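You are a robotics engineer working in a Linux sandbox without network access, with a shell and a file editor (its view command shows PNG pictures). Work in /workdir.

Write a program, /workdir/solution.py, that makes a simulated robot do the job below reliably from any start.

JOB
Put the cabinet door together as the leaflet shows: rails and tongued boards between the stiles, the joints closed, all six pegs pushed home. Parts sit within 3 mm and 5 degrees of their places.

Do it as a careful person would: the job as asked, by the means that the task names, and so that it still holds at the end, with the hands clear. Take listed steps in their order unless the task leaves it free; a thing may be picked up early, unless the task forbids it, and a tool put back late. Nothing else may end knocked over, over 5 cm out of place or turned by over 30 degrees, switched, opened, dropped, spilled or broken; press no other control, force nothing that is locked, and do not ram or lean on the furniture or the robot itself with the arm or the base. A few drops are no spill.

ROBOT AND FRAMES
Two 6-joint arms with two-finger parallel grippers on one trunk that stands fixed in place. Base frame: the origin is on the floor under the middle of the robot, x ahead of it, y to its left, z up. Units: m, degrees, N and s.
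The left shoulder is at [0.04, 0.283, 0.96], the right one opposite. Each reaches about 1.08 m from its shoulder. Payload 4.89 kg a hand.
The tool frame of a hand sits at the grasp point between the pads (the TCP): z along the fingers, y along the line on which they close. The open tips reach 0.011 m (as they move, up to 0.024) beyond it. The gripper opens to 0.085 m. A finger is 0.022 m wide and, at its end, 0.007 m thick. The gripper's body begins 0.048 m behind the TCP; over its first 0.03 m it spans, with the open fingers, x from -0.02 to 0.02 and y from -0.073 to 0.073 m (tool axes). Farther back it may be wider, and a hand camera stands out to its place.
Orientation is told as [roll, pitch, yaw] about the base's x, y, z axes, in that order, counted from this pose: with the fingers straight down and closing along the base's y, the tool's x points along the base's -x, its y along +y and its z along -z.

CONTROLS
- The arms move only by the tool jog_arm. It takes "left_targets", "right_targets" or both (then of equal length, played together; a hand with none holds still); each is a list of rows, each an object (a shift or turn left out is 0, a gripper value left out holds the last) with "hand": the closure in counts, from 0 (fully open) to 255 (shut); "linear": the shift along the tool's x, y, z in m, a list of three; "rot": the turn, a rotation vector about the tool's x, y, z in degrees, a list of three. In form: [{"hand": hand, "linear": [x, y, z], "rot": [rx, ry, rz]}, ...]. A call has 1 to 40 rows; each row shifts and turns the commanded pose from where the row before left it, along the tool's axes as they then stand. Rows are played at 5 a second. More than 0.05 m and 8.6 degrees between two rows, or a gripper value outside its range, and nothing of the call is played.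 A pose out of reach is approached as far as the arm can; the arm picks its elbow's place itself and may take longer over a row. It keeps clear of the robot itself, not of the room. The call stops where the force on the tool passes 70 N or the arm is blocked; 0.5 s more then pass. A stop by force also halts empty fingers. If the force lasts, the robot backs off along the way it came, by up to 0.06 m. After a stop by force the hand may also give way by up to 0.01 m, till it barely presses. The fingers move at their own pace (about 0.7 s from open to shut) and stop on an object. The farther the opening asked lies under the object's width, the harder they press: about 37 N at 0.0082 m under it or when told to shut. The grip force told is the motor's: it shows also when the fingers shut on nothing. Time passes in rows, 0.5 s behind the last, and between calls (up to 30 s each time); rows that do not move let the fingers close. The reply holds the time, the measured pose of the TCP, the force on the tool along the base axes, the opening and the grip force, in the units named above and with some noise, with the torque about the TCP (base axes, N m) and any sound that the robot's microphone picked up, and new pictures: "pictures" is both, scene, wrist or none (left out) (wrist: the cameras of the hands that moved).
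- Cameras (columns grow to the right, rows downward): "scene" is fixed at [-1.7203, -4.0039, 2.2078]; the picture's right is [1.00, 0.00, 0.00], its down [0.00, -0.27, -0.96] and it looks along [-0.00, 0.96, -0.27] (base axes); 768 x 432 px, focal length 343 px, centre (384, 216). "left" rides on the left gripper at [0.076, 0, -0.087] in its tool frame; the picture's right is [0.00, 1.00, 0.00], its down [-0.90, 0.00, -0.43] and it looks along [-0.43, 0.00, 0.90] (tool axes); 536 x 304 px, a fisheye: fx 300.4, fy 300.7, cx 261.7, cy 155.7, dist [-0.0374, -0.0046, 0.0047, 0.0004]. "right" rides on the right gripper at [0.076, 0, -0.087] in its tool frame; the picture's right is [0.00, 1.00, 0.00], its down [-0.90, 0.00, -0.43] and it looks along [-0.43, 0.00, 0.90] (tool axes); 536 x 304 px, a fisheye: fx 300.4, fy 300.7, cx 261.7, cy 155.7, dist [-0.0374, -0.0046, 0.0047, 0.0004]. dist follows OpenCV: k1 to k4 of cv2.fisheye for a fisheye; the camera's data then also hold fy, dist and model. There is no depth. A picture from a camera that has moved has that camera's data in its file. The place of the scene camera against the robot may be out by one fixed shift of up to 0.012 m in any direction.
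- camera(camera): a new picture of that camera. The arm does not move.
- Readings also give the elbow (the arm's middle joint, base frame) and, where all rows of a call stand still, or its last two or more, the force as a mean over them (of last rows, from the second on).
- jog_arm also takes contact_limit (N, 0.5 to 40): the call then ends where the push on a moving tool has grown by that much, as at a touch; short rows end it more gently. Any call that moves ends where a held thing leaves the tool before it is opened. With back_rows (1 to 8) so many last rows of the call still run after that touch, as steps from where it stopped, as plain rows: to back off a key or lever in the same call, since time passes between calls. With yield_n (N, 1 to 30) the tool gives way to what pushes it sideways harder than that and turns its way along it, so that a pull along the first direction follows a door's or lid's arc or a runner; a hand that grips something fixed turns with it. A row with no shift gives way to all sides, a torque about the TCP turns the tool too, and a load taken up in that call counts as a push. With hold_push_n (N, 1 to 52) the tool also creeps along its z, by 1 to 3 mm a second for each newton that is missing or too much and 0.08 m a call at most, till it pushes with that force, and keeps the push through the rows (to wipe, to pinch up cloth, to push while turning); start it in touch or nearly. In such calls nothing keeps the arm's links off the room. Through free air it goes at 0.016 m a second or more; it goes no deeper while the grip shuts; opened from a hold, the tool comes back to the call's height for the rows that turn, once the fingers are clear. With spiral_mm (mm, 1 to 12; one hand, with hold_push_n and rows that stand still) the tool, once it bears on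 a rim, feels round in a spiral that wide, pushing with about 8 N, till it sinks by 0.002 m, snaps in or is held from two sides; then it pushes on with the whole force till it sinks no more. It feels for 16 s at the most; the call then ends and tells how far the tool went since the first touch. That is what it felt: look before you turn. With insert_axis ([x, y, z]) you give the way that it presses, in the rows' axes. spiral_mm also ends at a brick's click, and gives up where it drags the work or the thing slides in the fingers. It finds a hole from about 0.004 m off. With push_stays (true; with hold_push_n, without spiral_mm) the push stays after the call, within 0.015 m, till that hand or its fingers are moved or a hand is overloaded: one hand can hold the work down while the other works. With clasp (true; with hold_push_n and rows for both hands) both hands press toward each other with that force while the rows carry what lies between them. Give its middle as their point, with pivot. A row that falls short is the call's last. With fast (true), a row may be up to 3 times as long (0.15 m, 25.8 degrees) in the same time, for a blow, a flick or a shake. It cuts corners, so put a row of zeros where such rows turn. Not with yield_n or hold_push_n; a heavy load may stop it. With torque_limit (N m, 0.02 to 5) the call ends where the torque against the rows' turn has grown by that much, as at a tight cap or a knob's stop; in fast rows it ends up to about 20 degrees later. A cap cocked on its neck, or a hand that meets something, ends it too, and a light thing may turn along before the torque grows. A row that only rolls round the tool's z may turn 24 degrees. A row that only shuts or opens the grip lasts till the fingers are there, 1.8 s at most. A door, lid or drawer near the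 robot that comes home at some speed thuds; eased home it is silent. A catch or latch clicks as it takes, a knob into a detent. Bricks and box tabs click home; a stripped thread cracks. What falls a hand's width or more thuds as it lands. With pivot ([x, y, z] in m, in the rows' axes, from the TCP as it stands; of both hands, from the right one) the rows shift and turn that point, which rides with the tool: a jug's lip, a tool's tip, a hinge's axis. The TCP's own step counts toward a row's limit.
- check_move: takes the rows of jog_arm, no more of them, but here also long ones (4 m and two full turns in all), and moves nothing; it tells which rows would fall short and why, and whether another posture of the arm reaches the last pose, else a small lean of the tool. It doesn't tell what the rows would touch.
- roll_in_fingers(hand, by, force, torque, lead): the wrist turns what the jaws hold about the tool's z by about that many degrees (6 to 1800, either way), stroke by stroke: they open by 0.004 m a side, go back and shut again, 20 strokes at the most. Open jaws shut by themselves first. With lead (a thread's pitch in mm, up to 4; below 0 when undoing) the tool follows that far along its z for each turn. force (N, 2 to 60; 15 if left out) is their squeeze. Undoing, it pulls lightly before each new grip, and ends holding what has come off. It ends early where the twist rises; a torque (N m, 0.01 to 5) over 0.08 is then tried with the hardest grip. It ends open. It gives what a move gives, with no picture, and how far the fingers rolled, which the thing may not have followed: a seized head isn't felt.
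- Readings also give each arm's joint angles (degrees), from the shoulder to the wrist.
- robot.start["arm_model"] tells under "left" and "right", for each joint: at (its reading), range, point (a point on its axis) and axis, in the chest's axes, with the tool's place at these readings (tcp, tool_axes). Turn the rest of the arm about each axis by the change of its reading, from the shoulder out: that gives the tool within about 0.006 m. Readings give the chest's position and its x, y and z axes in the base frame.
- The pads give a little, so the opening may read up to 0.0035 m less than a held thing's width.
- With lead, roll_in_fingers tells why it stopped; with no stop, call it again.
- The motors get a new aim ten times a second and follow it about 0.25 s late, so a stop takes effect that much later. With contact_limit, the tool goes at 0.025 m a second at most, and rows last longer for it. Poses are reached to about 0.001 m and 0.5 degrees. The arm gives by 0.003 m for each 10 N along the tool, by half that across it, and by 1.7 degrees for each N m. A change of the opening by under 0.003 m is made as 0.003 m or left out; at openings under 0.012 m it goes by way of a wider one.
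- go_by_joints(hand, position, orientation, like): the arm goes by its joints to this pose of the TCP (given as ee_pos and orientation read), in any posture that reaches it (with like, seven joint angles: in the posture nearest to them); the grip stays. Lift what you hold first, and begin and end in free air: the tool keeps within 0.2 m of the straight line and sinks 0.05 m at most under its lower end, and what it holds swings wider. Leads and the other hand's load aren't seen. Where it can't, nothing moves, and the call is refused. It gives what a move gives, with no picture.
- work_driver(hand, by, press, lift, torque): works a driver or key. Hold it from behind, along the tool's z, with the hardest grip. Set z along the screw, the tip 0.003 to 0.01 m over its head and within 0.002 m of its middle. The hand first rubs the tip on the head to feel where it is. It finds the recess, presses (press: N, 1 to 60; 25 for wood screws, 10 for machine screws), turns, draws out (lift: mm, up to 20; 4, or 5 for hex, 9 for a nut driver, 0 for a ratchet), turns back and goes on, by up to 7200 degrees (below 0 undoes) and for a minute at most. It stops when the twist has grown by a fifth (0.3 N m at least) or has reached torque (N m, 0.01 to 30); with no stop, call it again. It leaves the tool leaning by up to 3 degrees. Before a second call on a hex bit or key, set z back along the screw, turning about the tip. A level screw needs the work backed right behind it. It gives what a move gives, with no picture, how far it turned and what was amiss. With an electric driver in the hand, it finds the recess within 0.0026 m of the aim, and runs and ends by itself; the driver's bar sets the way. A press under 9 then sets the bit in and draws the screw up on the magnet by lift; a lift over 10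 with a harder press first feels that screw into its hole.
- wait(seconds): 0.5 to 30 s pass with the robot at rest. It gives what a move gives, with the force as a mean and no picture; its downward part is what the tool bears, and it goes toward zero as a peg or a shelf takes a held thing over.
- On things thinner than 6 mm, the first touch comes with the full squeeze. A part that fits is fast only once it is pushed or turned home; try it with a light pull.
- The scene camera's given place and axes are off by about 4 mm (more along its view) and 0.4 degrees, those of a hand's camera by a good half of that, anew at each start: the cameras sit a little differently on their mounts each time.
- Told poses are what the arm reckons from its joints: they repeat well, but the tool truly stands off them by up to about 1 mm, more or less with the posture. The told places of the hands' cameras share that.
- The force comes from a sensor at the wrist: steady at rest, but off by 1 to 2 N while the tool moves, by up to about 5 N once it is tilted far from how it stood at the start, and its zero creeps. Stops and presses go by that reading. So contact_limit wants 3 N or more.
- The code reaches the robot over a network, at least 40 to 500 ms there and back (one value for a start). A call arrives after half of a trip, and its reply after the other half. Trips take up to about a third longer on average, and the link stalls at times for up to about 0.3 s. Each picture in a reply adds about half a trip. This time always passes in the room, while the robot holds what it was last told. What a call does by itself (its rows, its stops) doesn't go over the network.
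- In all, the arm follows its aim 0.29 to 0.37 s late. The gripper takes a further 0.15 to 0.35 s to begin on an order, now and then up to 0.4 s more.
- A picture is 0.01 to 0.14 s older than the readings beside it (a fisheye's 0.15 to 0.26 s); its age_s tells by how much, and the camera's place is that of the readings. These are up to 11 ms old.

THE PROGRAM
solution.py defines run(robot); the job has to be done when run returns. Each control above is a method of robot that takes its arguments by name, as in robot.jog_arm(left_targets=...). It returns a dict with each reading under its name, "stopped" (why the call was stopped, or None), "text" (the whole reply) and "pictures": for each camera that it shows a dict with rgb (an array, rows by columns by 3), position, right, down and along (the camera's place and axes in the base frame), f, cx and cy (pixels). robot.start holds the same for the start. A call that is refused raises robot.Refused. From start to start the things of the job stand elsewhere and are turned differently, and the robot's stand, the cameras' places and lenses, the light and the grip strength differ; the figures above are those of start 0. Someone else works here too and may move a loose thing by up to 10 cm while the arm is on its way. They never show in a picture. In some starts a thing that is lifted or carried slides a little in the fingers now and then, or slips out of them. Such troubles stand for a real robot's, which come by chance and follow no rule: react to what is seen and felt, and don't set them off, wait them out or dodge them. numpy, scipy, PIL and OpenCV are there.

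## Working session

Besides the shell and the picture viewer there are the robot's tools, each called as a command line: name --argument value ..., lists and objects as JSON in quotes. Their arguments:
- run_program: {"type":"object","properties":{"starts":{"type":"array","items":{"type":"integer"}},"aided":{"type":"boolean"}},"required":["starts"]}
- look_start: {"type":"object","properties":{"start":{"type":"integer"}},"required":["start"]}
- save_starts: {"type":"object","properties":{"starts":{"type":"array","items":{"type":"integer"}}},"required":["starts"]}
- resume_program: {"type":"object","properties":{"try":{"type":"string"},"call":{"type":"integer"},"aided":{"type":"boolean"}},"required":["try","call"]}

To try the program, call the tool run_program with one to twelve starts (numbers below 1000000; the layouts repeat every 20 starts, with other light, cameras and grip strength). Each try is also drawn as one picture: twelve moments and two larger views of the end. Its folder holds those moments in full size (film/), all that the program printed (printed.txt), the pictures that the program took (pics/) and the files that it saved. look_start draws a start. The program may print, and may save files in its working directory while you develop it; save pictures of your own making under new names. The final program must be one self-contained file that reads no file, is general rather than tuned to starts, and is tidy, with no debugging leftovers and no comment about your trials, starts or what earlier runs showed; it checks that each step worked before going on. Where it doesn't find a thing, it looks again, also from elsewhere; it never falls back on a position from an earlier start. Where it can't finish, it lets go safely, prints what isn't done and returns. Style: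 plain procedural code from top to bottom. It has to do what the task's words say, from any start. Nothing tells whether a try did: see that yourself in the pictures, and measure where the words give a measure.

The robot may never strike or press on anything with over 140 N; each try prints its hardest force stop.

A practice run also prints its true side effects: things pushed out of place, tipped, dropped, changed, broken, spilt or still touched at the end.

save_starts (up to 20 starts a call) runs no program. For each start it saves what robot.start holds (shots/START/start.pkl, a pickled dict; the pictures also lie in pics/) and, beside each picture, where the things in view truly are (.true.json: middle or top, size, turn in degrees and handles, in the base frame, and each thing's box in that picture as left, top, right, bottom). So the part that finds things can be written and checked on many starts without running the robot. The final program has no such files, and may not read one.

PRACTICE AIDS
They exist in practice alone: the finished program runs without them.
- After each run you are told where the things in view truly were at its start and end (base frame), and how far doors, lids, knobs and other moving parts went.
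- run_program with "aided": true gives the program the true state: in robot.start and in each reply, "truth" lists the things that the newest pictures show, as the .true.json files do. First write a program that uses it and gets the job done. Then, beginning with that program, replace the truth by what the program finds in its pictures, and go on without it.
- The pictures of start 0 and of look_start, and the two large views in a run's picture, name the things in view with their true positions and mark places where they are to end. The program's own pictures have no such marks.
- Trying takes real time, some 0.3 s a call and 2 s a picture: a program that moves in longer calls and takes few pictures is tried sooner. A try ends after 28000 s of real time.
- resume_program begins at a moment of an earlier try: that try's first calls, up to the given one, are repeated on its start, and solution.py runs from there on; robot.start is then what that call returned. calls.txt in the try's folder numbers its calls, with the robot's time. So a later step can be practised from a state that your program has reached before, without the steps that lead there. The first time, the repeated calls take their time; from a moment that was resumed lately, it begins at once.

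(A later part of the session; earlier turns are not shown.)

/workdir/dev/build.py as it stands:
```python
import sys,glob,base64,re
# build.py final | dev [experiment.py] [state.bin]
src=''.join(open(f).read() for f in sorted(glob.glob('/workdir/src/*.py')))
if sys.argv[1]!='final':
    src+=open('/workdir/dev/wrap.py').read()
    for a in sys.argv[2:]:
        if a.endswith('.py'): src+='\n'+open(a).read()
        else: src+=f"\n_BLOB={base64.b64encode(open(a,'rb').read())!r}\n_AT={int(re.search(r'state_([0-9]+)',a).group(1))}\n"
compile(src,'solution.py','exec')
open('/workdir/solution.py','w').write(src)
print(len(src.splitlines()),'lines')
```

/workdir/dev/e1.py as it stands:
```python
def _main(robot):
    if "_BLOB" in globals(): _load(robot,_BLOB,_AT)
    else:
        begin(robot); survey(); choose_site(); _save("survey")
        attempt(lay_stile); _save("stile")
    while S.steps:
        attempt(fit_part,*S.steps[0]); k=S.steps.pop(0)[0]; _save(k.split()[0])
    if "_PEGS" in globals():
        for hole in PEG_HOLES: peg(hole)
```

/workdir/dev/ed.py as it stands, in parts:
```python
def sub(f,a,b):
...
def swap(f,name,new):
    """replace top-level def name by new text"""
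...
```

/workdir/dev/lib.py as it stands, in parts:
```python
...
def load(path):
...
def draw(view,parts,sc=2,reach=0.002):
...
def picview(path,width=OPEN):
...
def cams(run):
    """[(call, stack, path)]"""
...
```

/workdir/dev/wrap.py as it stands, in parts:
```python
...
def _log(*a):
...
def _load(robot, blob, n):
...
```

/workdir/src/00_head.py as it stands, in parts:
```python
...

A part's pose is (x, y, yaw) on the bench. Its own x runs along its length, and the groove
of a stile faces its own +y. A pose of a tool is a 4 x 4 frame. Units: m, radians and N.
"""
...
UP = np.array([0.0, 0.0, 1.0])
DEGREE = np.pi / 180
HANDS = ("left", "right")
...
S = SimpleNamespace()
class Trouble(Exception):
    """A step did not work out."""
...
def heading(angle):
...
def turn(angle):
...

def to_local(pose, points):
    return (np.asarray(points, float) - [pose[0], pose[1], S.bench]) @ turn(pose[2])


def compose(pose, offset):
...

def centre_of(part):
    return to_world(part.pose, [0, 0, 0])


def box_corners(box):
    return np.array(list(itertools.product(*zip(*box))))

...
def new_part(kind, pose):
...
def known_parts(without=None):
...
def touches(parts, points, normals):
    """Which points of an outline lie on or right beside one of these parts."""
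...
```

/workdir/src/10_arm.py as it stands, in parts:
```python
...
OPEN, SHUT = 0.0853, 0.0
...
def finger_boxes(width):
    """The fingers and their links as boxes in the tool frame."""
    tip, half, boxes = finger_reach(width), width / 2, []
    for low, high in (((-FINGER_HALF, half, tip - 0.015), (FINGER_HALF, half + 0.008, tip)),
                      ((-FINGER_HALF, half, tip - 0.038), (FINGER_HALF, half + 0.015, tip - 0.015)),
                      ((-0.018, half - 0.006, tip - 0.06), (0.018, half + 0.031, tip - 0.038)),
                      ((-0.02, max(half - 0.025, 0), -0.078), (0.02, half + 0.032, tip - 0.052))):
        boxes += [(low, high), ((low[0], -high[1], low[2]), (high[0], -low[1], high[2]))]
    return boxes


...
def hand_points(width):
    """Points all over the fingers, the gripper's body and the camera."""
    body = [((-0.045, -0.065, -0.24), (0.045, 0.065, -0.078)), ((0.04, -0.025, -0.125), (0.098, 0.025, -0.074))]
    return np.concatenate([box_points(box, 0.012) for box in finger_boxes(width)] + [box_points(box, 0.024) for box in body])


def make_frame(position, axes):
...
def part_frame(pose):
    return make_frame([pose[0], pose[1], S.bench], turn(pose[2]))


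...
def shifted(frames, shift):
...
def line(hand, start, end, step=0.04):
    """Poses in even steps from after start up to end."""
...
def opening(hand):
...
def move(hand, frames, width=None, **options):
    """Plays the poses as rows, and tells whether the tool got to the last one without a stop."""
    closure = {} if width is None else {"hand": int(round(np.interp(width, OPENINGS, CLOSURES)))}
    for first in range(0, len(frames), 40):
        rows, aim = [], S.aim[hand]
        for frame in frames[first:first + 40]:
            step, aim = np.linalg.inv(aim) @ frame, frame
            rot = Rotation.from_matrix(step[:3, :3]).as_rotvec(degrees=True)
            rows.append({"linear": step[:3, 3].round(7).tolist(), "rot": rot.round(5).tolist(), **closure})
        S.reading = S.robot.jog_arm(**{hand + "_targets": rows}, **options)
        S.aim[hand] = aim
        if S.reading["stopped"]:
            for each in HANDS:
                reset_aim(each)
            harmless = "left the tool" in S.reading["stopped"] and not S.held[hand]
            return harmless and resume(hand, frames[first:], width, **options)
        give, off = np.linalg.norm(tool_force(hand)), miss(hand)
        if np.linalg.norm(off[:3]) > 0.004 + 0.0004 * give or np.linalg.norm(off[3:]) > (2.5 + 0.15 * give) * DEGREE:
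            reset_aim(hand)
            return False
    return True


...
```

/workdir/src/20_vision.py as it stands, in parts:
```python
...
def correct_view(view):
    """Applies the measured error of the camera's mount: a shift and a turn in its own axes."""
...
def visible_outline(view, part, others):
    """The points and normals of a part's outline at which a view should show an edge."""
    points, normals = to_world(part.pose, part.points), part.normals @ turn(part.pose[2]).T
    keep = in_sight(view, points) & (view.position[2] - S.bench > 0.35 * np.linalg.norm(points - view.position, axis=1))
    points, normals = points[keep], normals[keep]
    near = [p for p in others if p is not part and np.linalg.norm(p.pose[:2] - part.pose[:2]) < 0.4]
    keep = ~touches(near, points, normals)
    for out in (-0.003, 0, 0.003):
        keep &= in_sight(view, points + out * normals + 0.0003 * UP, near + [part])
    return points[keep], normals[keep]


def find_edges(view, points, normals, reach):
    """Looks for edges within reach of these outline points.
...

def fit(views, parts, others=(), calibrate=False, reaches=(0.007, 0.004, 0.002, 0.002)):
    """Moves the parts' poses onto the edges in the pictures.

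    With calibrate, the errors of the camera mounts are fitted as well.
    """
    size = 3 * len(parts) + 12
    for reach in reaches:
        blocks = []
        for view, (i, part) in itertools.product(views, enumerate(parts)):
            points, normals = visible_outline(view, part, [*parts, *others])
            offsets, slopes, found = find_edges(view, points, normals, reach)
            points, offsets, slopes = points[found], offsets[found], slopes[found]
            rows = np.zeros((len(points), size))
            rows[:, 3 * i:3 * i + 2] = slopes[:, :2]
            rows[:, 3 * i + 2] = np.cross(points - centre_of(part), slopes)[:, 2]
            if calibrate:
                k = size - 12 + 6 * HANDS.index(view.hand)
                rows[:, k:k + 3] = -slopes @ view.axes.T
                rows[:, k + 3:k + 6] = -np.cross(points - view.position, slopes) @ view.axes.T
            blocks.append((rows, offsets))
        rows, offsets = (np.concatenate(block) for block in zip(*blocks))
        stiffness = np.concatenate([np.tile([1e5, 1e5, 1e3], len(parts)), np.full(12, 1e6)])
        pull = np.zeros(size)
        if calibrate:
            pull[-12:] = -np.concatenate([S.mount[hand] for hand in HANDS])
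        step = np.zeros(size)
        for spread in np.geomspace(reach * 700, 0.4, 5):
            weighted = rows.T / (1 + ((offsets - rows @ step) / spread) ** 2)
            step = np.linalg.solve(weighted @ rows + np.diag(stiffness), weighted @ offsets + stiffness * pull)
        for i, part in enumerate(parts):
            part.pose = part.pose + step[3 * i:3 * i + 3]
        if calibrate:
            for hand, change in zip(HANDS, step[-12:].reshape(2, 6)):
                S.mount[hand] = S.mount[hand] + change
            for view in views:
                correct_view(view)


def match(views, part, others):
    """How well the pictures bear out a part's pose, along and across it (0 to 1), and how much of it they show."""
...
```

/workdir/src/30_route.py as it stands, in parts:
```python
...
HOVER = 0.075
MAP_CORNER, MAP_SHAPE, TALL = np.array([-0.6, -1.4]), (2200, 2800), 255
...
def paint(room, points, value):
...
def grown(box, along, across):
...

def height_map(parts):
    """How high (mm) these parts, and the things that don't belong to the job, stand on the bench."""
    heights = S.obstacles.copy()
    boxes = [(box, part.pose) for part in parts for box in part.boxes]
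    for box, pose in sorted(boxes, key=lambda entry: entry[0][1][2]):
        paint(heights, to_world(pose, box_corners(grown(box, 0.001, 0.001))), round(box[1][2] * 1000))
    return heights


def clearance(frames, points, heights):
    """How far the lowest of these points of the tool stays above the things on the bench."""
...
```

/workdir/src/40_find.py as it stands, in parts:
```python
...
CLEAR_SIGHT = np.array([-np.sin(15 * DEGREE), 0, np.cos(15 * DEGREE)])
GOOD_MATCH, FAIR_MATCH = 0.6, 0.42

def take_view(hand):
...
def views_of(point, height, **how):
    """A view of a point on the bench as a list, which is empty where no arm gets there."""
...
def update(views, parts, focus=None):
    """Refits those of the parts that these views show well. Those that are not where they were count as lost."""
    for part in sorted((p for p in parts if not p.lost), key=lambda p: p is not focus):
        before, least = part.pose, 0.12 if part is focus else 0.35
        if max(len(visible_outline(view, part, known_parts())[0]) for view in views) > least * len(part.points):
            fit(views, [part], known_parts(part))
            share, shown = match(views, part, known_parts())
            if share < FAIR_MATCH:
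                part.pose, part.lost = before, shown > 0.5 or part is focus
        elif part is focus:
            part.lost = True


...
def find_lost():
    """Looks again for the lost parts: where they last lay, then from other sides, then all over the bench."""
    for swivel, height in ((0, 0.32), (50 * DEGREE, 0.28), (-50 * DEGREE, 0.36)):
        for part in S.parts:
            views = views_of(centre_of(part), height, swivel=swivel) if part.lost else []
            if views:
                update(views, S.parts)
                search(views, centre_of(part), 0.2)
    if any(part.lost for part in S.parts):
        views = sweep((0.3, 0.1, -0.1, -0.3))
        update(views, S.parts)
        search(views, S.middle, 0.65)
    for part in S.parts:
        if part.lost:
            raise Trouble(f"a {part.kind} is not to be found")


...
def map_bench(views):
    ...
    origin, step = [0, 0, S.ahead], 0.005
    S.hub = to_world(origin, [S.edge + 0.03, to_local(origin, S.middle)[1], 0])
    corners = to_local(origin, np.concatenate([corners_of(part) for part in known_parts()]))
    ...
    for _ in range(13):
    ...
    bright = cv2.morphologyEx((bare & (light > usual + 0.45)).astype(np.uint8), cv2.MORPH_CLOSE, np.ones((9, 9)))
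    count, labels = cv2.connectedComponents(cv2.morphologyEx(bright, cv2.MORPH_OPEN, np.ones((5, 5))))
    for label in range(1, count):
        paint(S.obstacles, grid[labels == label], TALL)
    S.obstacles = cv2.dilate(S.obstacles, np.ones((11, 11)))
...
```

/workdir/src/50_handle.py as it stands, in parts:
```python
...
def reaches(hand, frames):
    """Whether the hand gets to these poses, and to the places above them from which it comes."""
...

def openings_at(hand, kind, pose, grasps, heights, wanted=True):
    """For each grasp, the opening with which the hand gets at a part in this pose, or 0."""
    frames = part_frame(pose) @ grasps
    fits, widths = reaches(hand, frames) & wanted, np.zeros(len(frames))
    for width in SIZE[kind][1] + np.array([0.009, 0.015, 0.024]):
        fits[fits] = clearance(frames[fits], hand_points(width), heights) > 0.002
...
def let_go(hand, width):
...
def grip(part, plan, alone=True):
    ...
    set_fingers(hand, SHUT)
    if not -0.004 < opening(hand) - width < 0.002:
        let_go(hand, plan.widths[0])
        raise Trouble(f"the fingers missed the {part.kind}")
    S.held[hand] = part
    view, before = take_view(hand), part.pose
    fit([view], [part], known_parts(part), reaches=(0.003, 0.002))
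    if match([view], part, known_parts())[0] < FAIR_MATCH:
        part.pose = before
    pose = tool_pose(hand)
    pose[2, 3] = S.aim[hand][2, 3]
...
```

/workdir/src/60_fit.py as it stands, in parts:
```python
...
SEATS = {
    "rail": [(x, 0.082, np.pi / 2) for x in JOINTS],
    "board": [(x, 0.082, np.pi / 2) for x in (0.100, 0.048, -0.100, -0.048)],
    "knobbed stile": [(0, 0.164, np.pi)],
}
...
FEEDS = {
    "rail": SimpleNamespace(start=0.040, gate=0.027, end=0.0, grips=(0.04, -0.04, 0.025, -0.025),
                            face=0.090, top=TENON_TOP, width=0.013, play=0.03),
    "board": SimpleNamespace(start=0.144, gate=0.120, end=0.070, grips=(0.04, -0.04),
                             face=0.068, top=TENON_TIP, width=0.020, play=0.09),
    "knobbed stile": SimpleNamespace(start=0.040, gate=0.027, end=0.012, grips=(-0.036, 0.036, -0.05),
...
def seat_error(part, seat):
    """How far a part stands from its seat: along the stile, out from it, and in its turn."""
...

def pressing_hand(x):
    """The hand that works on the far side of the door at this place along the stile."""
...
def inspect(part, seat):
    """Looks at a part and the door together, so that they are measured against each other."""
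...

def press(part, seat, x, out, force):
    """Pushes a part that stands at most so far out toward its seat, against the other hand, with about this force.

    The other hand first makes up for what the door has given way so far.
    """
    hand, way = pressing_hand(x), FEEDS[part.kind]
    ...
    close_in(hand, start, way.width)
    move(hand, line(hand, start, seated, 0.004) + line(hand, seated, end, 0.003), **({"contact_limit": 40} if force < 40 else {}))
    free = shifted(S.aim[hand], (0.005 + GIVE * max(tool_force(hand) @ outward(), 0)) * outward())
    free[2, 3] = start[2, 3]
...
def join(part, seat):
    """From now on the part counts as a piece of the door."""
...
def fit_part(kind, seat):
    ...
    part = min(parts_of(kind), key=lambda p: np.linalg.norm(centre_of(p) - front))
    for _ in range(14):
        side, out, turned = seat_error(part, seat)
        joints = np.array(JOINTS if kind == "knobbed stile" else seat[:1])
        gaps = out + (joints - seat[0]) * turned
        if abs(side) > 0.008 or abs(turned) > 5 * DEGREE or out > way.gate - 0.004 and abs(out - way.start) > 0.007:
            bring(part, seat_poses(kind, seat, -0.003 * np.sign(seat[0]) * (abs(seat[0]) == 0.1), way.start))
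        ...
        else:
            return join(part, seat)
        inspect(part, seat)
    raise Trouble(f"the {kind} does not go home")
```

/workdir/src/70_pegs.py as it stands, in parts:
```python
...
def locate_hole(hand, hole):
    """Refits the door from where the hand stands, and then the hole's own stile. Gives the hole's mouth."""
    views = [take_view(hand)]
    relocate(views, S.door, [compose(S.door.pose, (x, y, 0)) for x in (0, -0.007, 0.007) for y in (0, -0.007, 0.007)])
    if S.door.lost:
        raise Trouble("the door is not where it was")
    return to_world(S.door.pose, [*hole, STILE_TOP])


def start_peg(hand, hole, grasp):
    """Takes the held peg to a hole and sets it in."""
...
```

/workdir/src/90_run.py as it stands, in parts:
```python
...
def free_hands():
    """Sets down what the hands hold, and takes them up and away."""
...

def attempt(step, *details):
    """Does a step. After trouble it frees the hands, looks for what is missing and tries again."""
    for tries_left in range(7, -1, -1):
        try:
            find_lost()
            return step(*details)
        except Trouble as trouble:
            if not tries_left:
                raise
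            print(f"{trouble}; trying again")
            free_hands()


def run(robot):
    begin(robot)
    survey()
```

View /tmp/o.png

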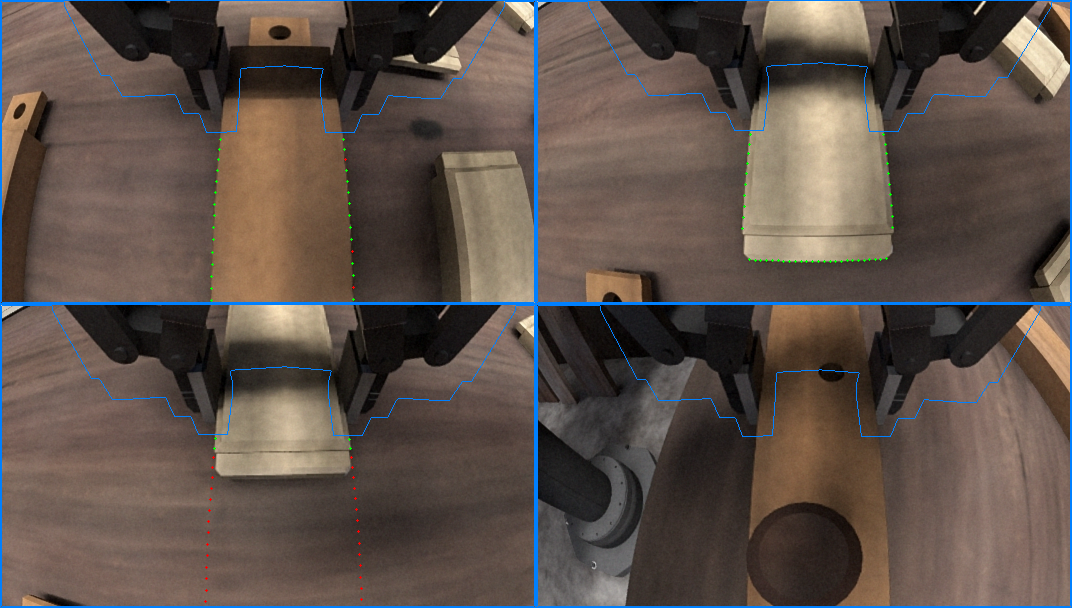

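```bash
cd /workdir && cp -r src /tmp/src_bak1 && cat > /tmp/e.py <<'E'
exec(open('dev/ed.py').read())
H='src/00_head.py'
sub(H,'''A part's pose is (x, y, yaw) on the bench. Its own x runs along its length, and the groove
of a stile faces its own +y. A pose of a tool is a 4 x 4 frame. Units: m, radians and N.''',
'''A part's pose is (x, y, yaw) on the bench, followed by (lift, pitch, roll) if it has fallen on
to other parts. Its own x runs along its length, and the groove of a stile faces its own +y.
A pose of a tool is a 4 x 4 frame. Units: m, radians and N.''')
swap(H,'to_world','''def placement(pose):
    """The origin and the axes of a part in this pose."""
    if len(pose) == 3:
        return np.array([pose[0], pose[1], S.bench]), turn(pose[2])
    x, y, yaw, lift, pitch, roll = pose
    return np.array([x, y, S.bench + lift]), Rotation.from_euler("xyz", [roll, pitch, yaw]).as_matrix()


def to_world(pose, points):
    """Points of a part in the base frame."""
    origin, axes = placement(pose)
    return np.asarray(points, float) @ axes.T + origin''')
swap(H,'to_local','''def to_local(pose, points):
    origin, axes = placement(pose)
    return (np.asarray(points, float) - origin) @ axes''')
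swap(H,'centre_of','''def centre_of(part):
    return to_world(part.pose[:3], [0, 0, 0])


def propped(part):
    return len(part.pose) > 3''')
A='src/10_arm.py'
sub(A,'((-0.02, max(half - 0.025, 0), -0.078), (0.02, half + 0.032, tip - 0.052))):','((-0.02, half - 0.006, -0.078), (0.02, half + 0.032, tip - 0.052))):')
sub(A,'''    body = [((-0.045, -0.065, -0.24), (0.045, 0.065, -0.078)), ((0.04, -0.025, -0.125), (0.098, 0.025, -0.074))]''',
'''    body = [((-0.02, -0.036, -0.078), (0.02, 0.036, -0.046)), ((-0.045, -0.065, -0.24), (0.045, 0.065, -0.078)),
            ((0.04, -0.025, -0.125), (0.098, 0.025, -0.074))]''')
sub(A,'    return make_frame([pose[0], pose[1], S.bench], turn(pose[2]))','    return make_frame(*placement(pose))')
sub(A,'''        S.aim[hand] = aim
        if S.reading["stopped"]:''','''        S.aim[hand], S.scene = aim, aim[:3, 3] * [1, 1, 0] + S.bench * UP
        if S.reading["stopped"]:''')
V='src/20_vision.py'
sub(V,'''    points, normals = to_world(part.pose, part.points), part.normals @ turn(part.pose[2]).T
    keep = in_sight''','''    points, normals = to_world(part.pose, part.points), part.normals @ placement(part.pose)[1].T
    keep = in_sight''')
sub(V,'''    keep = ~touches(near, points, normals)
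''','''    keep = ~touches([] if propped(part) else near, points, normals)
''')
swap(V,'fit','''def fit(views, parts, others=(), calibrate=False, reaches=(0.007, 0.004, 0.002, 0.002)):
    """Moves the parts' poses onto the edges in the pictures.

    With calibrate, the errors of the camera mounts are fitted as well.
    """
    columns = np.cumsum([0] + [len(part.pose) for part in parts] + [6, 6])
    stiffness = np.concatenate([[1e5, 1e5, 1e3, 1e5, 1e3, 1e2][:len(part.pose)] for part in parts] + [np.full(12, 1e6)])
    for reach in reaches:
        blocks = []
        for view, (i, part) in itertools.product(views, enumerate(parts)):
            points, normals = visible_outline(view, part, [*parts, *others])
            offsets, slopes, found = find_edges(view, points, normals, reach)
            points, offsets, slopes = points[found], offsets[found], slopes[found]
            origin, axes = placement(part.pose)
            rows, turning = np.zeros((len(points), columns[-1])), np.cross(points - origin, slopes)
            effects = [slopes[:, :2], turning[:, 2], slopes[:, 2], turning @ heading(part.pose[2] + np.pi / 2), turning @ axes[:, 0]]
            rows[:, columns[i]:columns[i + 1]] = np.column_stack(effects)[:, :len(part.pose)]
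            if calibrate:
                k = columns[len(parts) + HANDS.index(view.hand)]
                rows[:, k:k + 3] = -slopes @ view.axes.T
                rows[:, k + 3:k + 6] = -np.cross(points - view.position, slopes) @ view.axes.T
            blocks.append((rows, offsets))
        rows, offsets = (np.concatenate(block) for block in zip(*blocks))
        pull, step = np.zeros(columns[-1]), np.zeros(columns[-1])
        if calibrate:
            pull[-12:] = -np.concatenate([S.mount[hand] for hand in HANDS])
        for spread in np.geomspace(reach * 700, 0.4, 5):
            weighted = rows.T / (1 + ((offsets - rows @ step) / spread) ** 2)
            step = np.linalg.solve(weighted @ rows + np.diag(stiffness), weighted @ offsets + stiffness * pull)
        for i, part in enumerate(parts):
            part.pose = part.pose + step[columns[i]:columns[i + 1]]
        if calibrate:
            for hand, change in zip(HANDS, step[-12:].reshape(2, 6)):
                S.mount[hand] = S.mount[hand] + change
            for view in views:
                correct_view(view)''')
R='src/30_route.py'
swap(R,'height_map','''def height_map(parts):
    """How high (mm) these parts, and the things that don't belong to the job, stand on the bench."""
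    heights = S.obstacles.copy()
    solids = [to_world(part.pose, box_corners(grown(box, 0.001, 0.001))) for part in parts for box in part.boxes]
    for corners in sorted(solids, key=lambda solid: solid[:, 2].max()):
        paint(heights, corners, round((corners[:, 2].max() - S.bench) * 1000))
    return heights''')
F='src/40_find.py'
sub(F,'''    count, labels = cv2.connectedComponents(cv2.morphologyEx(bright, cv2.MORPH_OPEN, np.ones((5, 5))))
    for label in range(1, count):
        paint(S.obstacles, grid[labels == label], TALL)''','''    bright = cv2.morphologyEx(bright, cv2.MORPH_OPEN, np.ones((5, 5)))
    count, labels = cv2.connectedComponents(cv2.dilate(bright, np.ones((9, 9))))
    for label in range(1, count):
        paint(S.obstacles, grid[labels * bright == label], TALL)''')
D='src/50_handle.py'
sub(D,'''    fits, widths = reaches(hand, frames) & wanted, np.zeros(len(frames))
''','''    fits, widths = reaches(hand, frames), np.zeros(len(frames))
    fits[fits] = clearance(shifted(frames[fits], HOVER * UP), hand_points(OPEN), heights) > 0
''')
sub(D,'def openings_at(hand, kind, pose, grasps, heights, wanted=True):','def openings_at(hand, kind, pose, grasps, heights):')
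sub(D,'''    if not -0.004 < opening(hand) - width < 0.002:
        let_go(hand, plan.widths[0])
        raise Trouble(f"the fingers missed the {part.kind}")
    S.held[hand] = part
    view, before = take_view(hand), part.pose
    fit([view], [part], known_parts(part), reaches=(0.003, 0.002))
    if match([view], part, known_parts())[0] < FAIR_MATCH:
        part.pose = before
''','''    views = [take_view(hand)]
    fit(views, [part], known_parts(part), reaches=(0.003, 0.002))
    if not -0.004 < opening(hand) - width < 0.002 or match(views, part, known_parts())[0] < FAIR_MATCH:
        part.lost = True
        let_go(hand, plan.widths[0])
        raise Trouble(f"the {part.kind} is not in the fingers as it should be")
    S.held[hand] = part
''')
J='src/60_fit.py'
sub(J,'''    for _ in range(14):
        side, out, turned = seat_error(part, seat)
''','''    for _ in range(14):
        if in_line(part, seat):
            inspect(part, seat)
        _, out, turned = seat_error(part, seat)
''')
sub(J,'if abs(side) > 0.008 or abs(turned) > 5 * DEGREE or out > way.gate - 0.004 and abs(out - way.start) > 0.007:','if not in_line(part, seat) or way.gate - 0.004 < out < way.start - 0.007:')
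sub(J,'''            return join(part, seat)
        inspect(part, seat)
''','''            return join(part, seat)
''')
sub(J,'''def pressing_hand(x):''','''def in_line(part, seat):
    """Whether a part lies on the way along which it slides into its seat."""
    side, out, turned = seat_error(part, seat)
    return abs(side) < 0.008 and -0.005 < out < FEEDS[part.kind].start + 0.007 and abs(turned) < 5 * DEGREE


def pressing_hand(x):''')
U='src/90_run.py'
swap(U,'attempt','''def attempt(step, *details):
    """Does a step. After trouble it frees the hands, looks the place over, finds what is missing and tries again."""
    scene = None
    for tries_left in range(7, -1, -1):
        try:
            if scene is not None:
                free_hands()
                update(views_of(scene, 0.3), S.parts)
            find_lost()
            return step(*details)
        except Trouble as trouble:
            if not tries_left:
                raise
            print(f"{trouble}; trying again")
            scene = S.scene''')
sub(F,"        if max(len(visible_outline(view, part, known_parts())[0]) for view in views) > least * len(part.points):","        if any(len(visible_outline(view, part, known_parts())[0]) > least * len(part.points) for view in views):")
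E
python3 /tmp/e.py && sed -i 's/for hole in PEG_HOLES: peg(hole)/for hole in PEG_HOLES: peg(hole); _save("peg")/' dev/e1.py && python3 dev/build.py dev dev/e1.py runs/021_start1/state_0207_rail.bin && cat > /tmp/t.py <<'E'
exec(open('dev/lib.py').read())
load('runs/021_start1/state_0207_rail.bin')
cs=[c for c in cams('runs/021_start1') if 'grip>take_view' in c[1] or 'grip>grip>take' in c[1]]
ims=[]
for n,s,p in [c for c in cs if c[0] in (193,213,232)]+[c for c in cams('runs/021_start1') if c[0]==229]:
    v=picview(p,OPEN if n==229 else 0.051 if n>200 else 0.044)
    pose={193:('rail',[0.7683,-0.1789,-2.6*DEGREE]),213:('board',[0.8951,-0.2627,173.75*DEGREE]),232:('board',[0.8801,-0.1312,177.86*DEGREE])}.get(n)
    ims.append(draw(v,[new_part(*pose)] if pose else [],sc=1))
cv2.imwrite('/tmp/o.png',np.vstack([np.hstack(ims[:2]),np.hstack((ims+ims)[2:4])]))
E
python3 /tmp/t.py
```

```text
1733 lines
```

View /tmp/o.png

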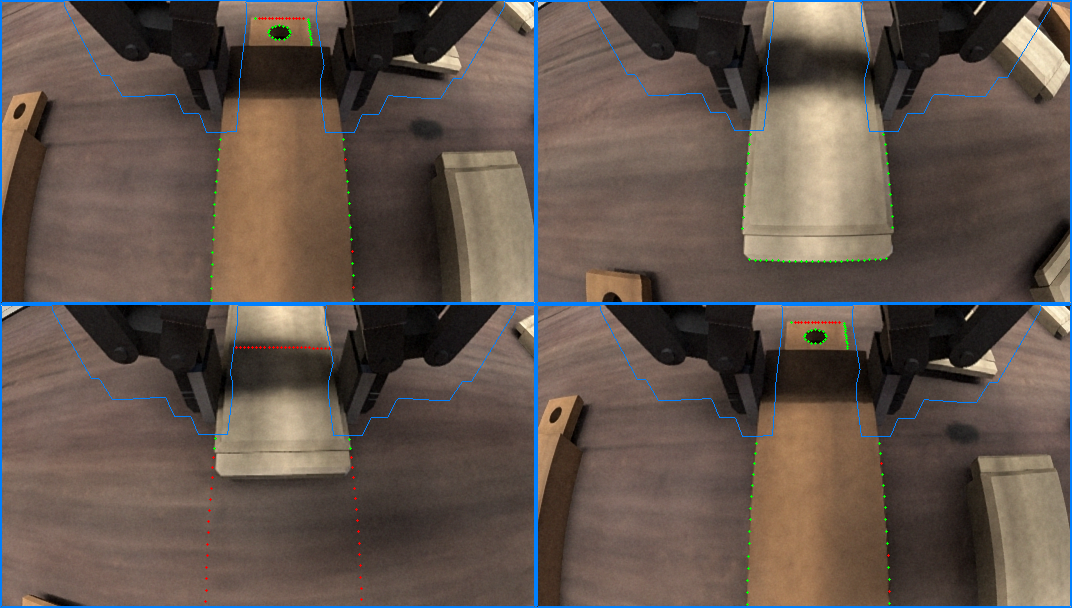

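```bash
cd /workdir && cat > /tmp/e.py <<'E'
exec(open('dev/ed.py').read())
sub('src/40_find.py','GOOD_MATCH, FAIR_MATCH = 0.6, 0.42','GOOD_MATCH, FAIR_MATCH, POOR_MATCH = 0.6, 0.42, 0.2')
sub('src/50_handle.py','match(views, part, known_parts())[0] < FAIR_MATCH:\n        part.lost = True','match(views, part, known_parts())[0] < POOR_MATCH:\n        part.lost = True')
E
python3 /tmp/e.py; python3 dev/build.py dev dev/e1.py runs/021_start1/state_0207_rail.bin
```

```text
1733 lines
```

resume_program --try "021_start1" --call 207 --aided true

```text
start 1: the program ran to its end; ended at 864 s after 153 calls; force stops 0; side effects: none; picture: runs/022_start1/film.png
truly, at the start (base frame, m): plain door stile middle [0.877, -0.043, 0.751], turned 119.0 degrees; knobbed door stile middle [0.685, -0.029, 0.764], turned -83.0 degrees; door rail middle [0.878, 0.207, 0.751], turned -103.0 degrees; door rail middle [0.929, 0.312, 0.751], turned -91.0 degrees; door rail middle [0.93, 0.392, 0.751], turned -83.0 degrees; tongued board middle [0.709, -0.27, 0.749], turned -91.0 degrees; tongued board middle [0.747, -0.396, 0.749], turned -69.0 degrees; tongued board middle [0.895, -0.263, 0.749], turned -96.0 degrees; tongued board middle [0.957, -0.389, 0.749], turned -61.0 degrees; door peg middle [0.701, 0.434, 0.768], turned -93.0 degrees; door peg middle [0.699, 0.396, 0.768], turned -93.0 degrees; door peg middle [0.697, 0.358, 0.768], turned -93.0 degrees; door peg middle [0.695, 0.32, 0.768], turned -93.0 degrees; door peg middle [0.693, 0.282, 0.768], turned -93.0 degrees; door peg middle [0.691, 0.244, 0.768], turned -93.0 degrees; peg block middle [0.696, 0.339, 0.75], turned -93.0 degrees
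truly, at the end (base frame, m): plain door stile middle [0.659, -0.027, 0.751], turned 87.0 degrees; knobbed door stile middle [0.801, -0.489, 0.764], turned -180.0 degrees; door rail middle [0.75, 0.116, 0.751], turned -94.0 degrees; door rail middle [0.741, -0.032, 0.751], turned -93.0 degrees; door rail middle [0.732, -0.178, 0.751], turned -92.0 degrees; tongued board middle [0.882, -0.088, 0.749], turned -93.0 degrees; tongued board middle [0.747, -0.396, 0.749], turned -69.0 degrees; tongued board middle [0.735, -0.126, 0.749], turned -94.0 degrees; tongued board middle [0.957, -0.389, 0.749], turned -61.0 degrees; door peg middle [0.701, 0.434, 0.768], turned -93.0 degrees; door peg middle [0.699, 0.396, 0.768], turned -93.0 degrees; door peg middle [0.697, 0.358, 0.768], turned -93.0 degrees; door peg middle [0.695, 0.32, 0.768], turned -93.0 degrees; door peg middle [0.693, 0.282, 0.768], turned -93.0 degrees; door peg middle [0.691, 0.244, 0.768], turned -93.0 degrees; peg block middle [0.696, 0.339, 0.75], turned -93.0 degrees
the board is not in the fingers as it should be; trying again
the fingers landed on something; trying again
the fingers landed on something; trying again
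the fingers landed on something; trying again
the fingers landed on something; trying again
the fingers landed on something; trying again
the fingers landed on something; trying again
the fingers landed on something; trying again
d, frame, 0.024)
    ~~~~~~~~^^^^^^^^^^^^^^^^^^^^
  File "solution.py", line 1030, in close_in
    raise Trouble("the fingers landed on something")
<run_path>.Trouble: the fingers landed on something

calls 360 real 170
```

```bash
cd /workdir; python3 dev/lg.py runs/022_start1 228 300 | cut -c1-240
```

```text
     match grip board [0.88 -0.1303 177.7935] 0.00 0.51 (-72.0 0.5 -1.2)
  !! TROUBLE fit_part>feed>grip>grip the board is not in the fingers as it should be
     match update plain stile [0.6562 -0.0262 -91.8924] 0.73 0.46 (0.2 0.2 0.1)
     seat_error in_line board 0.1 side -4.1 out 217.6 turn 1.35
     seat_error fit_part board 0.1 side -4.1 out 217.6 turn 1.35
     seat_error in_line board 0.1 side -4.1 out 217.6 turn 1.35
     match update board [0.956 -0.3886 28.1062] 0.68 0.40 (-0.7 0.8 -0.9)
     match grip board [0.9527 -0.1311 -0.5621] 0.51 0.61 (0.7 -0.1 -0.6)
     seat_error in_line board 0.1 side -2.8 out 143.9 turn 0.03
     relocate weak plain stile 0.71 (-0.0 0.2 0.1)
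     tenons 0.4/-0.3 0.1/0.1 -3.4/0.6 door [ 6.5  5.  -2.1]
     seat_error fit_part board 0.1 side -2.3 out 143.8 turn 0.07
     seat_error in_line board 0.1 side -2.3 out 143.8 turn 0.07
     match grip board [0.8805 -0.1309 -1.827] 0.67 0.49 (2.5 0.2 0.2)
266 t=662 fit_part>feed>thread_board>slide R 25 {cl15} [0.8853 -0.1363 0.7648] [0.0 -0.7 -1.6] F [-1.3 -0.3 1.0] w 0.0511 g44  ["stopped in row 17 (right hand): LIMIT
     seat_error in_line board 0.1 side 2.4 out 112.9 turn 0.29
     relocate weak plain stile 0.75 (-0.1 0.9 -0.4)
     tenons 0.4/-0.4 0.1/-0.3 -3.4/0.6 door [ 7.5  6.7 -3.6]
     seat_error fit_part board 0.1 side -3.6 out 112.4 turn 1.00
     seat_error in_line board 0.1 side -3.6 out 112.4 turn 1.00
280 t=705 attempt>fit_part>press R 38 {cl40} [0.8005 -0.1383 0.7729] [-0.1 -9.9 -4.0] F [29.0 -4.7 1.2] w 0.0202  ('oF' [-25.5 4.4 4.7] 0.763) 
281 t=707 attempt>fit_part>press R 9  [0.8186 -0.1363 0.7711] [0.0 -7.9 -3.5] F [-1.2 0.3 -0.4] w 0.0202   ['stopped in row 6 (left hand): the held thing left the tool; the commanded pose is now the measured one']
282 t=709 attempt>fit_part>press>resume R 5  [0.8178 -0.1361 0.8437] [0.0 -8.0 -3.5] F [-0.9 0.4 -0.3] w 0.0202   
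     seat_error in_line board 0.1 side -0.0 out 0.0 turn 0.00
     match relocate plain stile [0.6596 -0.0265 -93.524] 0.80 0.74 (-0.5 0.6 -0.5)
     tenons 0.5/-0.3 -0.0/-0.1 -3.0/0.4 door [ 7.1  8.4 -3.8]
     seat_error fit_part board 0.1 side -5.7 out -0.3 turn -0.05
     seat_error in_line board 0.1 side -5.7 out -0.3 turn -0.05
== saved board 286
     seat_error in_line board 0.048 side 192.2 out -17.7 turn 2.19
     seat_error fit_part board 0.048 side 192.2 out -17.7 turn 2.19
     seat_error in_line board 0.048 side 192.2 out -17.7 turn 2.19
     match update plain stile [0.6596 -0.0264 -93.5807] 0.68 0.42 (-0.6 0.6 -0.6)
     seat_error in_line board 0.048 side -0.2 out 144.3 turn 0.28
     relocate weak plain stile 0.70 (-0.6 0.2 -0.6)
     tenons 0.3/-0.4 0.0/0.1 -3.5/0.5 door [ 6.9  8.  -3.8]
     seat_error fit_part board 0.048 side -0.0 out 144.4 turn 0.36
     seat_error in_line board 0.048 side -0.0 out 144.4 turn 0.36
```

```bash
cd /workdir && python3 dev/lg.py runs/022_start1 258 267 all | cut -c1-240; python3 dev/lg.py runs/022_start1 300 312 all| cut -c1-240; cat dev/door.py; ls runs/022_start1/*.bin
```

```text
258 t=644 fit_part>feed>take_positions>close_in L 16 {cl7} [0.6081 -0.0941 0.7619] [0.1 -12.2 -1.8] F [0.4 0.6 0.5] w 0.0706   
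259 t=646 attempt>fit_part>feed>take_positions L 2  [0.6157 -0.0942 0.7617] [0.1 -12.2 -1.8] F [0.4 0.7 0.5] w 0.0706   
260 t=648 grip>grip>hover_over>travel R 4  [0.9184 -0.1322 0.8398] [0.0 -0.3 -1.8] F [-0.7 -0.2 0.1] w 0.0853   
261 grip>hover_over>look_here>take_view camera right
     match update board [0.8784 -0.1306 -1.8226] 1.00 0.72 (0.4 0.4 0.2)
262 t=650 grip>grip>close_in>set_fingers R 1  [0.9184 -0.1322 0.8398] [0.0 -0.3 -1.8] F [-0.7 -0.1 0.0] w 0.0662   
263 t=654 feed>grip>grip>close_in R 16 {cl7} [0.9184 -0.1324 0.7644] [0.0 -0.3 -1.8] F [-0.7 0.0 0.4] w 0.0659   
264 t=657 feed>grip>grip>set_fingers R 1  [0.9184 -0.1325 0.7647] [0.0 -0.3 -1.8] F [-0.8 -0.5 1.5] w 0.0511 g43  
265 feed>grip>grip>take_view camera right
     match grip board [0.8805 -0.1309 -1.827] 0.67 0.49 (2.5 0.2 0.2)
     grip board right in tool mm [ 2.  -0.4  0. ] deg [-0.   -0.3  -0.03]
266 t=662 fit_part>feed>thread_board>slide R 25 {cl15} [0.8853 -0.1363 0.7648] [0.0 -0.7 -1.6] F [-1.3 -0.3 1.0] w 0.0511 g44  ["stopped in row 17 (right hand): LIMIT
267 t=664 fit_part>feed>let_go>set_fingers R 1  [0.886 -0.1366 0.7637] [0.0 -0.4 -1.9] F [-0.6 -0.1 -0.1] w 0.058   
300 fit_part>inspect>views_of>take_view camera right
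     relocate weak plain stile 0.70 (-0.6 0.2 -0.6)
     tenons 0.3/-0.4 0.0/0.1 -3.5/0.5 door [ 6.9  8.  -3.8]
     match relocate board [0.8822 -0.0884 176.788] 0.96 1.00 (0.2 -0.4 -0.2)
     match update board [0.9569 -0.3891 29.0564] 1.00 0.36 (-0.2 -0.0 0.1)
     seat_error fit_part board 0.048 side -0.0 out 144.4 turn 0.36
     seat_error in_line board 0.048 side -0.0 out 144.4 turn 0.36
301 t=750 fit_part>feed>widen_gap>travel R 5  [0.7825 -0.0824 0.8448] [0.0 -0.1 -3.5] F [-0.6 0.0 -0.2] w 0.0241   
302 t=751 feed>widen_gap>close_in>set_fingers R 1  [0.7825 -0.0824 0.8447] [0.0 -0.1 -3.5] F [-0.8 -0.2 -0.1] w 0.0241   
303 t=755 fit_part>feed>widen_gap>close_in R 15 {cl7} [0.7832 -0.0817 0.7748] [0.0 -0.1 -3.5] F [-0.2 0.7 -0.1] w 0.0238   ["stopped in row 15 (right hand): LIMIT
304 t=757 fit_part>feed>widen_gap>close_in R 2  [0.7812 -0.0828 0.8458] [0.0 -0.2 -3.5] F [-0.6 -0.1 -0.9] w 0.0241   
  !! TROUBLE fit_part>feed>widen_gap>close_in the fingers landed on something
305 t=759 attempt>views_of>travel R 6  [0.7765 -0.0828 0.9531] [0.1 0.3 0.0] F [-0.7 0.0 -0.7] w 0.0853   
306 attempt>views_of>take_view camera right
     match update plain stile [0.6591 -0.0263 -93.6294] 0.71 0.78 (-0.7 0.1 -0.6)
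     match update board [0.8821 -0.0884 176.6834] 0.98 1.00 (0.2 -0.4 -0.3)
     match update board [0.9566 -0.3885 28.7335] 1.00 0.43 (-0.1 0.6 -0.3)
     match update board [0.7467 -0.3947 20.9682] 0.97 0.83 (0.2 1.3 -0.0)
     seat_error in_line board 0.048 side -0.2 out 144.5 turn 0.31
     seat_error inspect board 0.048 side -0.2 out 144.5 turn 0.31
307 t=762 fit_part>inspect>views_of>travel R 5  [0.8099 -0.0825 0.8928] [0.0 -0.2 0.5] F [-0.7 0.0 -0.6] w 0.0853   
308 fit_part>inspect>views_of>take_view camera right
     relocate weak plain stile 0.72 (-1.0 0.2 -0.6)
     tenons 0.3/-0.5 0.0/0.1 -3.2/0.6 door [ 6.6  8.  -3.8]
     match relocate board [0.8823 -0.0883 176.8128] 0.98 1.00 (0.3 -0.3 -0.2)
     match update board [0.9569 -0.3895 28.4973] 1.00 0.35 (-0.3 -0.4 -0.5)
     seat_error fit_part board 0.048 side 0.2 out 144.5 turn 0.40
     seat_error in_line board 0.048 side 0.2 out 144.5 turn 0.40
309 t=765 fit_part>feed>widen_gap>travel R 5  [0.7825 -0.0823 0.8457] [0.0 -0.1 -3.7] F [-0.3 -0.3 -0.2] w 0.0245   
310 t=766 feed>widen_gap>close_in>set_fingers R 1  [0.7825 -0.0823 0.8456] [0.0 -0.1 -3.7] F [-0.4 -0.4 -0.2] w 0.0245   
311 t=770 fit_part>feed>widen_gap>close_in R 16 {cl7} [0.7828 -0.0819 0.7751] [0.0 -0.1 -3.7] F [-0.9 0.3 1.0] w 0.0241   ["stopped in row 16 (right hand): LIMIT
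312 t=772 fit_part>feed>widen_gap>close_in R 2  [0.782 -0.0823 0.8451] [0.1 -0.1 -3.7] F [-0.9 -0.3 -0.6] w 0.0245   
  !! TROUBLE fit_part>feed>widen_gap>close_in the fingers landed on something
exec(open('/workdir/dev/lib.py').read())
run=sys.argv[1]; load(sys.argv[2]); show=[int(a) for a in sys.argv[3:]]
st=new_part('plain stile',S.door.pose); ims=[]
for n,stack,f in cams(run):
    if 'inspect' not in stack: continue
    v=picview(f)
    rails=[new_part('rail',compose(st.pose,s)) for s in SEATS['rail']]
    fit([v],[st],rails,reaches=(0.012,0.01,0.007,0.004,0.002,0.002))
    out=[]
    for r,s in zip(rails,SEATS['rail']):
        r.pose=compose(st.pose,s); fit([v],[r],[st],reaches=(0.005,0.004,0.003,0.002,0.002))
        e=relative(st.pose,r.pose)-s
        out.append('near %.1f far %.1f out %.1f (%.2f)'%((e[0]+0.076*e[2])*1000,(e[0]-0.076*e[2])*1000,e[1]*1000,match([v],r,[st])[0]))
    print(n,'%.2f'%match([v],st,rails)[0],' | '.join(out))
    if n in show:
        im=rect(v,st.pose,-0.19,0.19,-0.03,0.225,0.00038,0.019)
        for x in JOINTS: im[::4,int((x+0.19)/0.00038)]=(0,0,255)
        ims.append(im)
if ims: cv2.imwrite('/tmp/o.png',np.vstack(ims))
runs/022_start1/state_0286_board.bin
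```

```bash
cd /workdir && python3 dev/door.py runs/022_start1 runs/022_start1/state_0286_board.bin 272 300 | head -8; python3 - <<'E'
exec(open('/workdir/dev/lib.py').read())
print([(c[0],c[1][-25:]) for c in cams('runs/022_start1')][:22])
E
```

```text
221 0.00 near -0.2 far 2.5 out 0.4 (0.97) | near -0.1 far 2.4 out -1.2 (0.94) | near 0.1 far -0.9 out -3.0 (1.00)
254 0.00 near 0.3 far 2.1 out -0.2 (0.94) | near 0.4 far 1.8 out -0.9 (1.00) | near 0.5 far -1.6 out -1.6 (1.00)
272 1.00 near -0.1 far 0.9 out -0.3 (0.97) | near 0.1 far 0.6 out -0.6 (1.00) | near 0.2 far -2.9 out 0.0 (1.00)
286 1.00 near -0.5 far 0.4 out -0.4 (0.87) | near -0.0 far -0.1 out -0.0 (1.00) | near 0.0 far -3.1 out 0.5 (1.00)
300 0.00 near -0.1 far 0.6 out -0.1 (0.97) | near -0.1 far 0.4 out 0.1 (1.00) | near 0.1 far -3.1 out 0.4 (1.00)
308 0.00 near -0.0 far 0.8 out 0.0 (0.97) | near 0.2 far 0.5 out 0.4 (1.00) | near 0.5 far -2.7 out 0.6 (1.00)
316 0.00 near -0.1 far 0.1 out -0.2 (1.00) | near -0.2 far -0.4 out 0.6 (1.00) | near -0.0 far -3.7 out 1.4 (1.00)
324 0.00 near -0.0 far 0.3 out 0.2 (0.97) | near -0.0 far 0.0 out 0.7 (1.00) | near 0.3 far -3.1 out 1.2 (1.00)
[(209, '_over>look_here>take_view'), (213, 'carry>grip>grip>take_view'), (219, 'carry>look_here>take_view'), (221, 'nspect>views_of>take_view'), (228, '_over>look_here>take_view'), (232, 'feed>grip>grip>take_view'), (238, 'ttempt>views_of>take_view'), (240, 'd_lost>views_of>take_view'), (242, '_over>look_here>take_view'), (246, 'carry>grip>grip>take_view'), (252, 'carry>look_here>take_view'), (254, 'nspect>views_of>take_view'), (261, '_over>look_here>take_view'), (265, 'feed>grip>grip>take_view'), (272, 'nspect>views_of>take_view'), (286, 'nspect>views_of>take_view'), (288, '_over>look_here>take_view'), (292, 'carry>grip>grip>take_view'),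 (298, 'carry>look_here>take_view'), (300, 'nspect>views_of>take_view'), (306, 'ttempt>views_of>take_view'), (308, 'nspect>views_of>take_view')]
```

View /tmp/o.png

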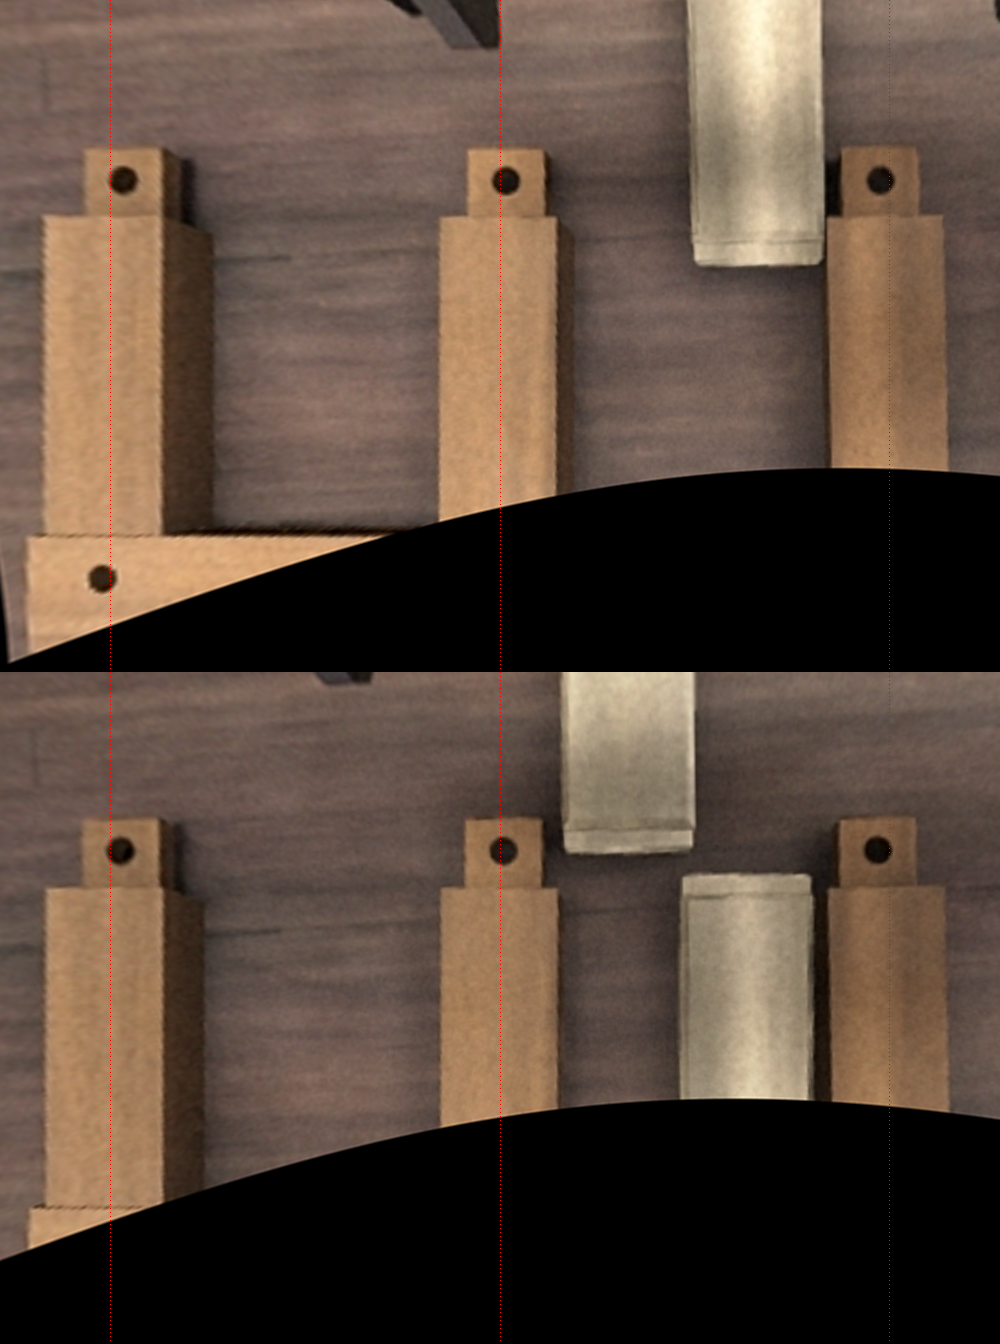

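```bash
cd /workdir && cat > /tmp/e.py <<'E'
exec(open('dev/ed.py').read())
J='src/60_fit.py'
sub(J,'def press(part, seat, x, out, force):','def press(part, seat, x, out, force, aside=0.0):')
sub(J,'''    The other hand first makes up for what the door has given way so far.
''','''    The other hand first makes up for what the door has given way so far. Under the full load
    the fingers go aside by so much along the stile, which sets a crooked rail square.
''')
sub(J,'''    move(hand, line(hand, start, seated, 0.004) + line(hand, seated, end, 0.003), **({"contact_limit": 40} if force < 40 else {}))
''','''    frames = line(hand, start, seated, 0.004) + line(hand, seated, end, 0.003)
    frames += line(hand, end, shifted(end, aside * heading(S.door.pose[2])), 0.002)
    move(hand, frames, **({"contact_limit": 40} if force < 40 else {}))
''')
E
python3 /tmp/e.py; cat > dev/e2.py <<'E'
def _main(robot):
    _load(robot,_BLOB,_AT)
    seat=SEATS['rail'][2]
    st=S.door
    d=new_part('plain stile',st.pose); S.parts[S.parts.index(st)]=d; S.door=d
    for s in SEATS['rail'][:2]:
        r=new_part('rail',compose(d.pose,s)); S.parts.append(r); join(r,s)
    part=new_part('rail',compose(d.pose,seat)); S.parts.append(part)
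    def far():
        inspect(part,seat); e=seat_error(part,seat); f=e[0]-0.076*e[2]; _log("   FAR %.1f"%(f*1000)); return f
    f=far()
    for force,aside in ((30,0),(50,0),(30,0.003),(30,0.006),(30,0.009),(30,0),(30,-0.003),(30,-0.006),(30,-0.009),(50,0),(30,0.006)):
        _log("  >>> force",force,"aside",aside)
        press(part,seat,seat[0]+f,0.001,force,aside); f=far()
E
python3 dev/build.py dev dev/e2.py runs/021_start1/state_0207_rail.bin
```

```text
1741 lines
```

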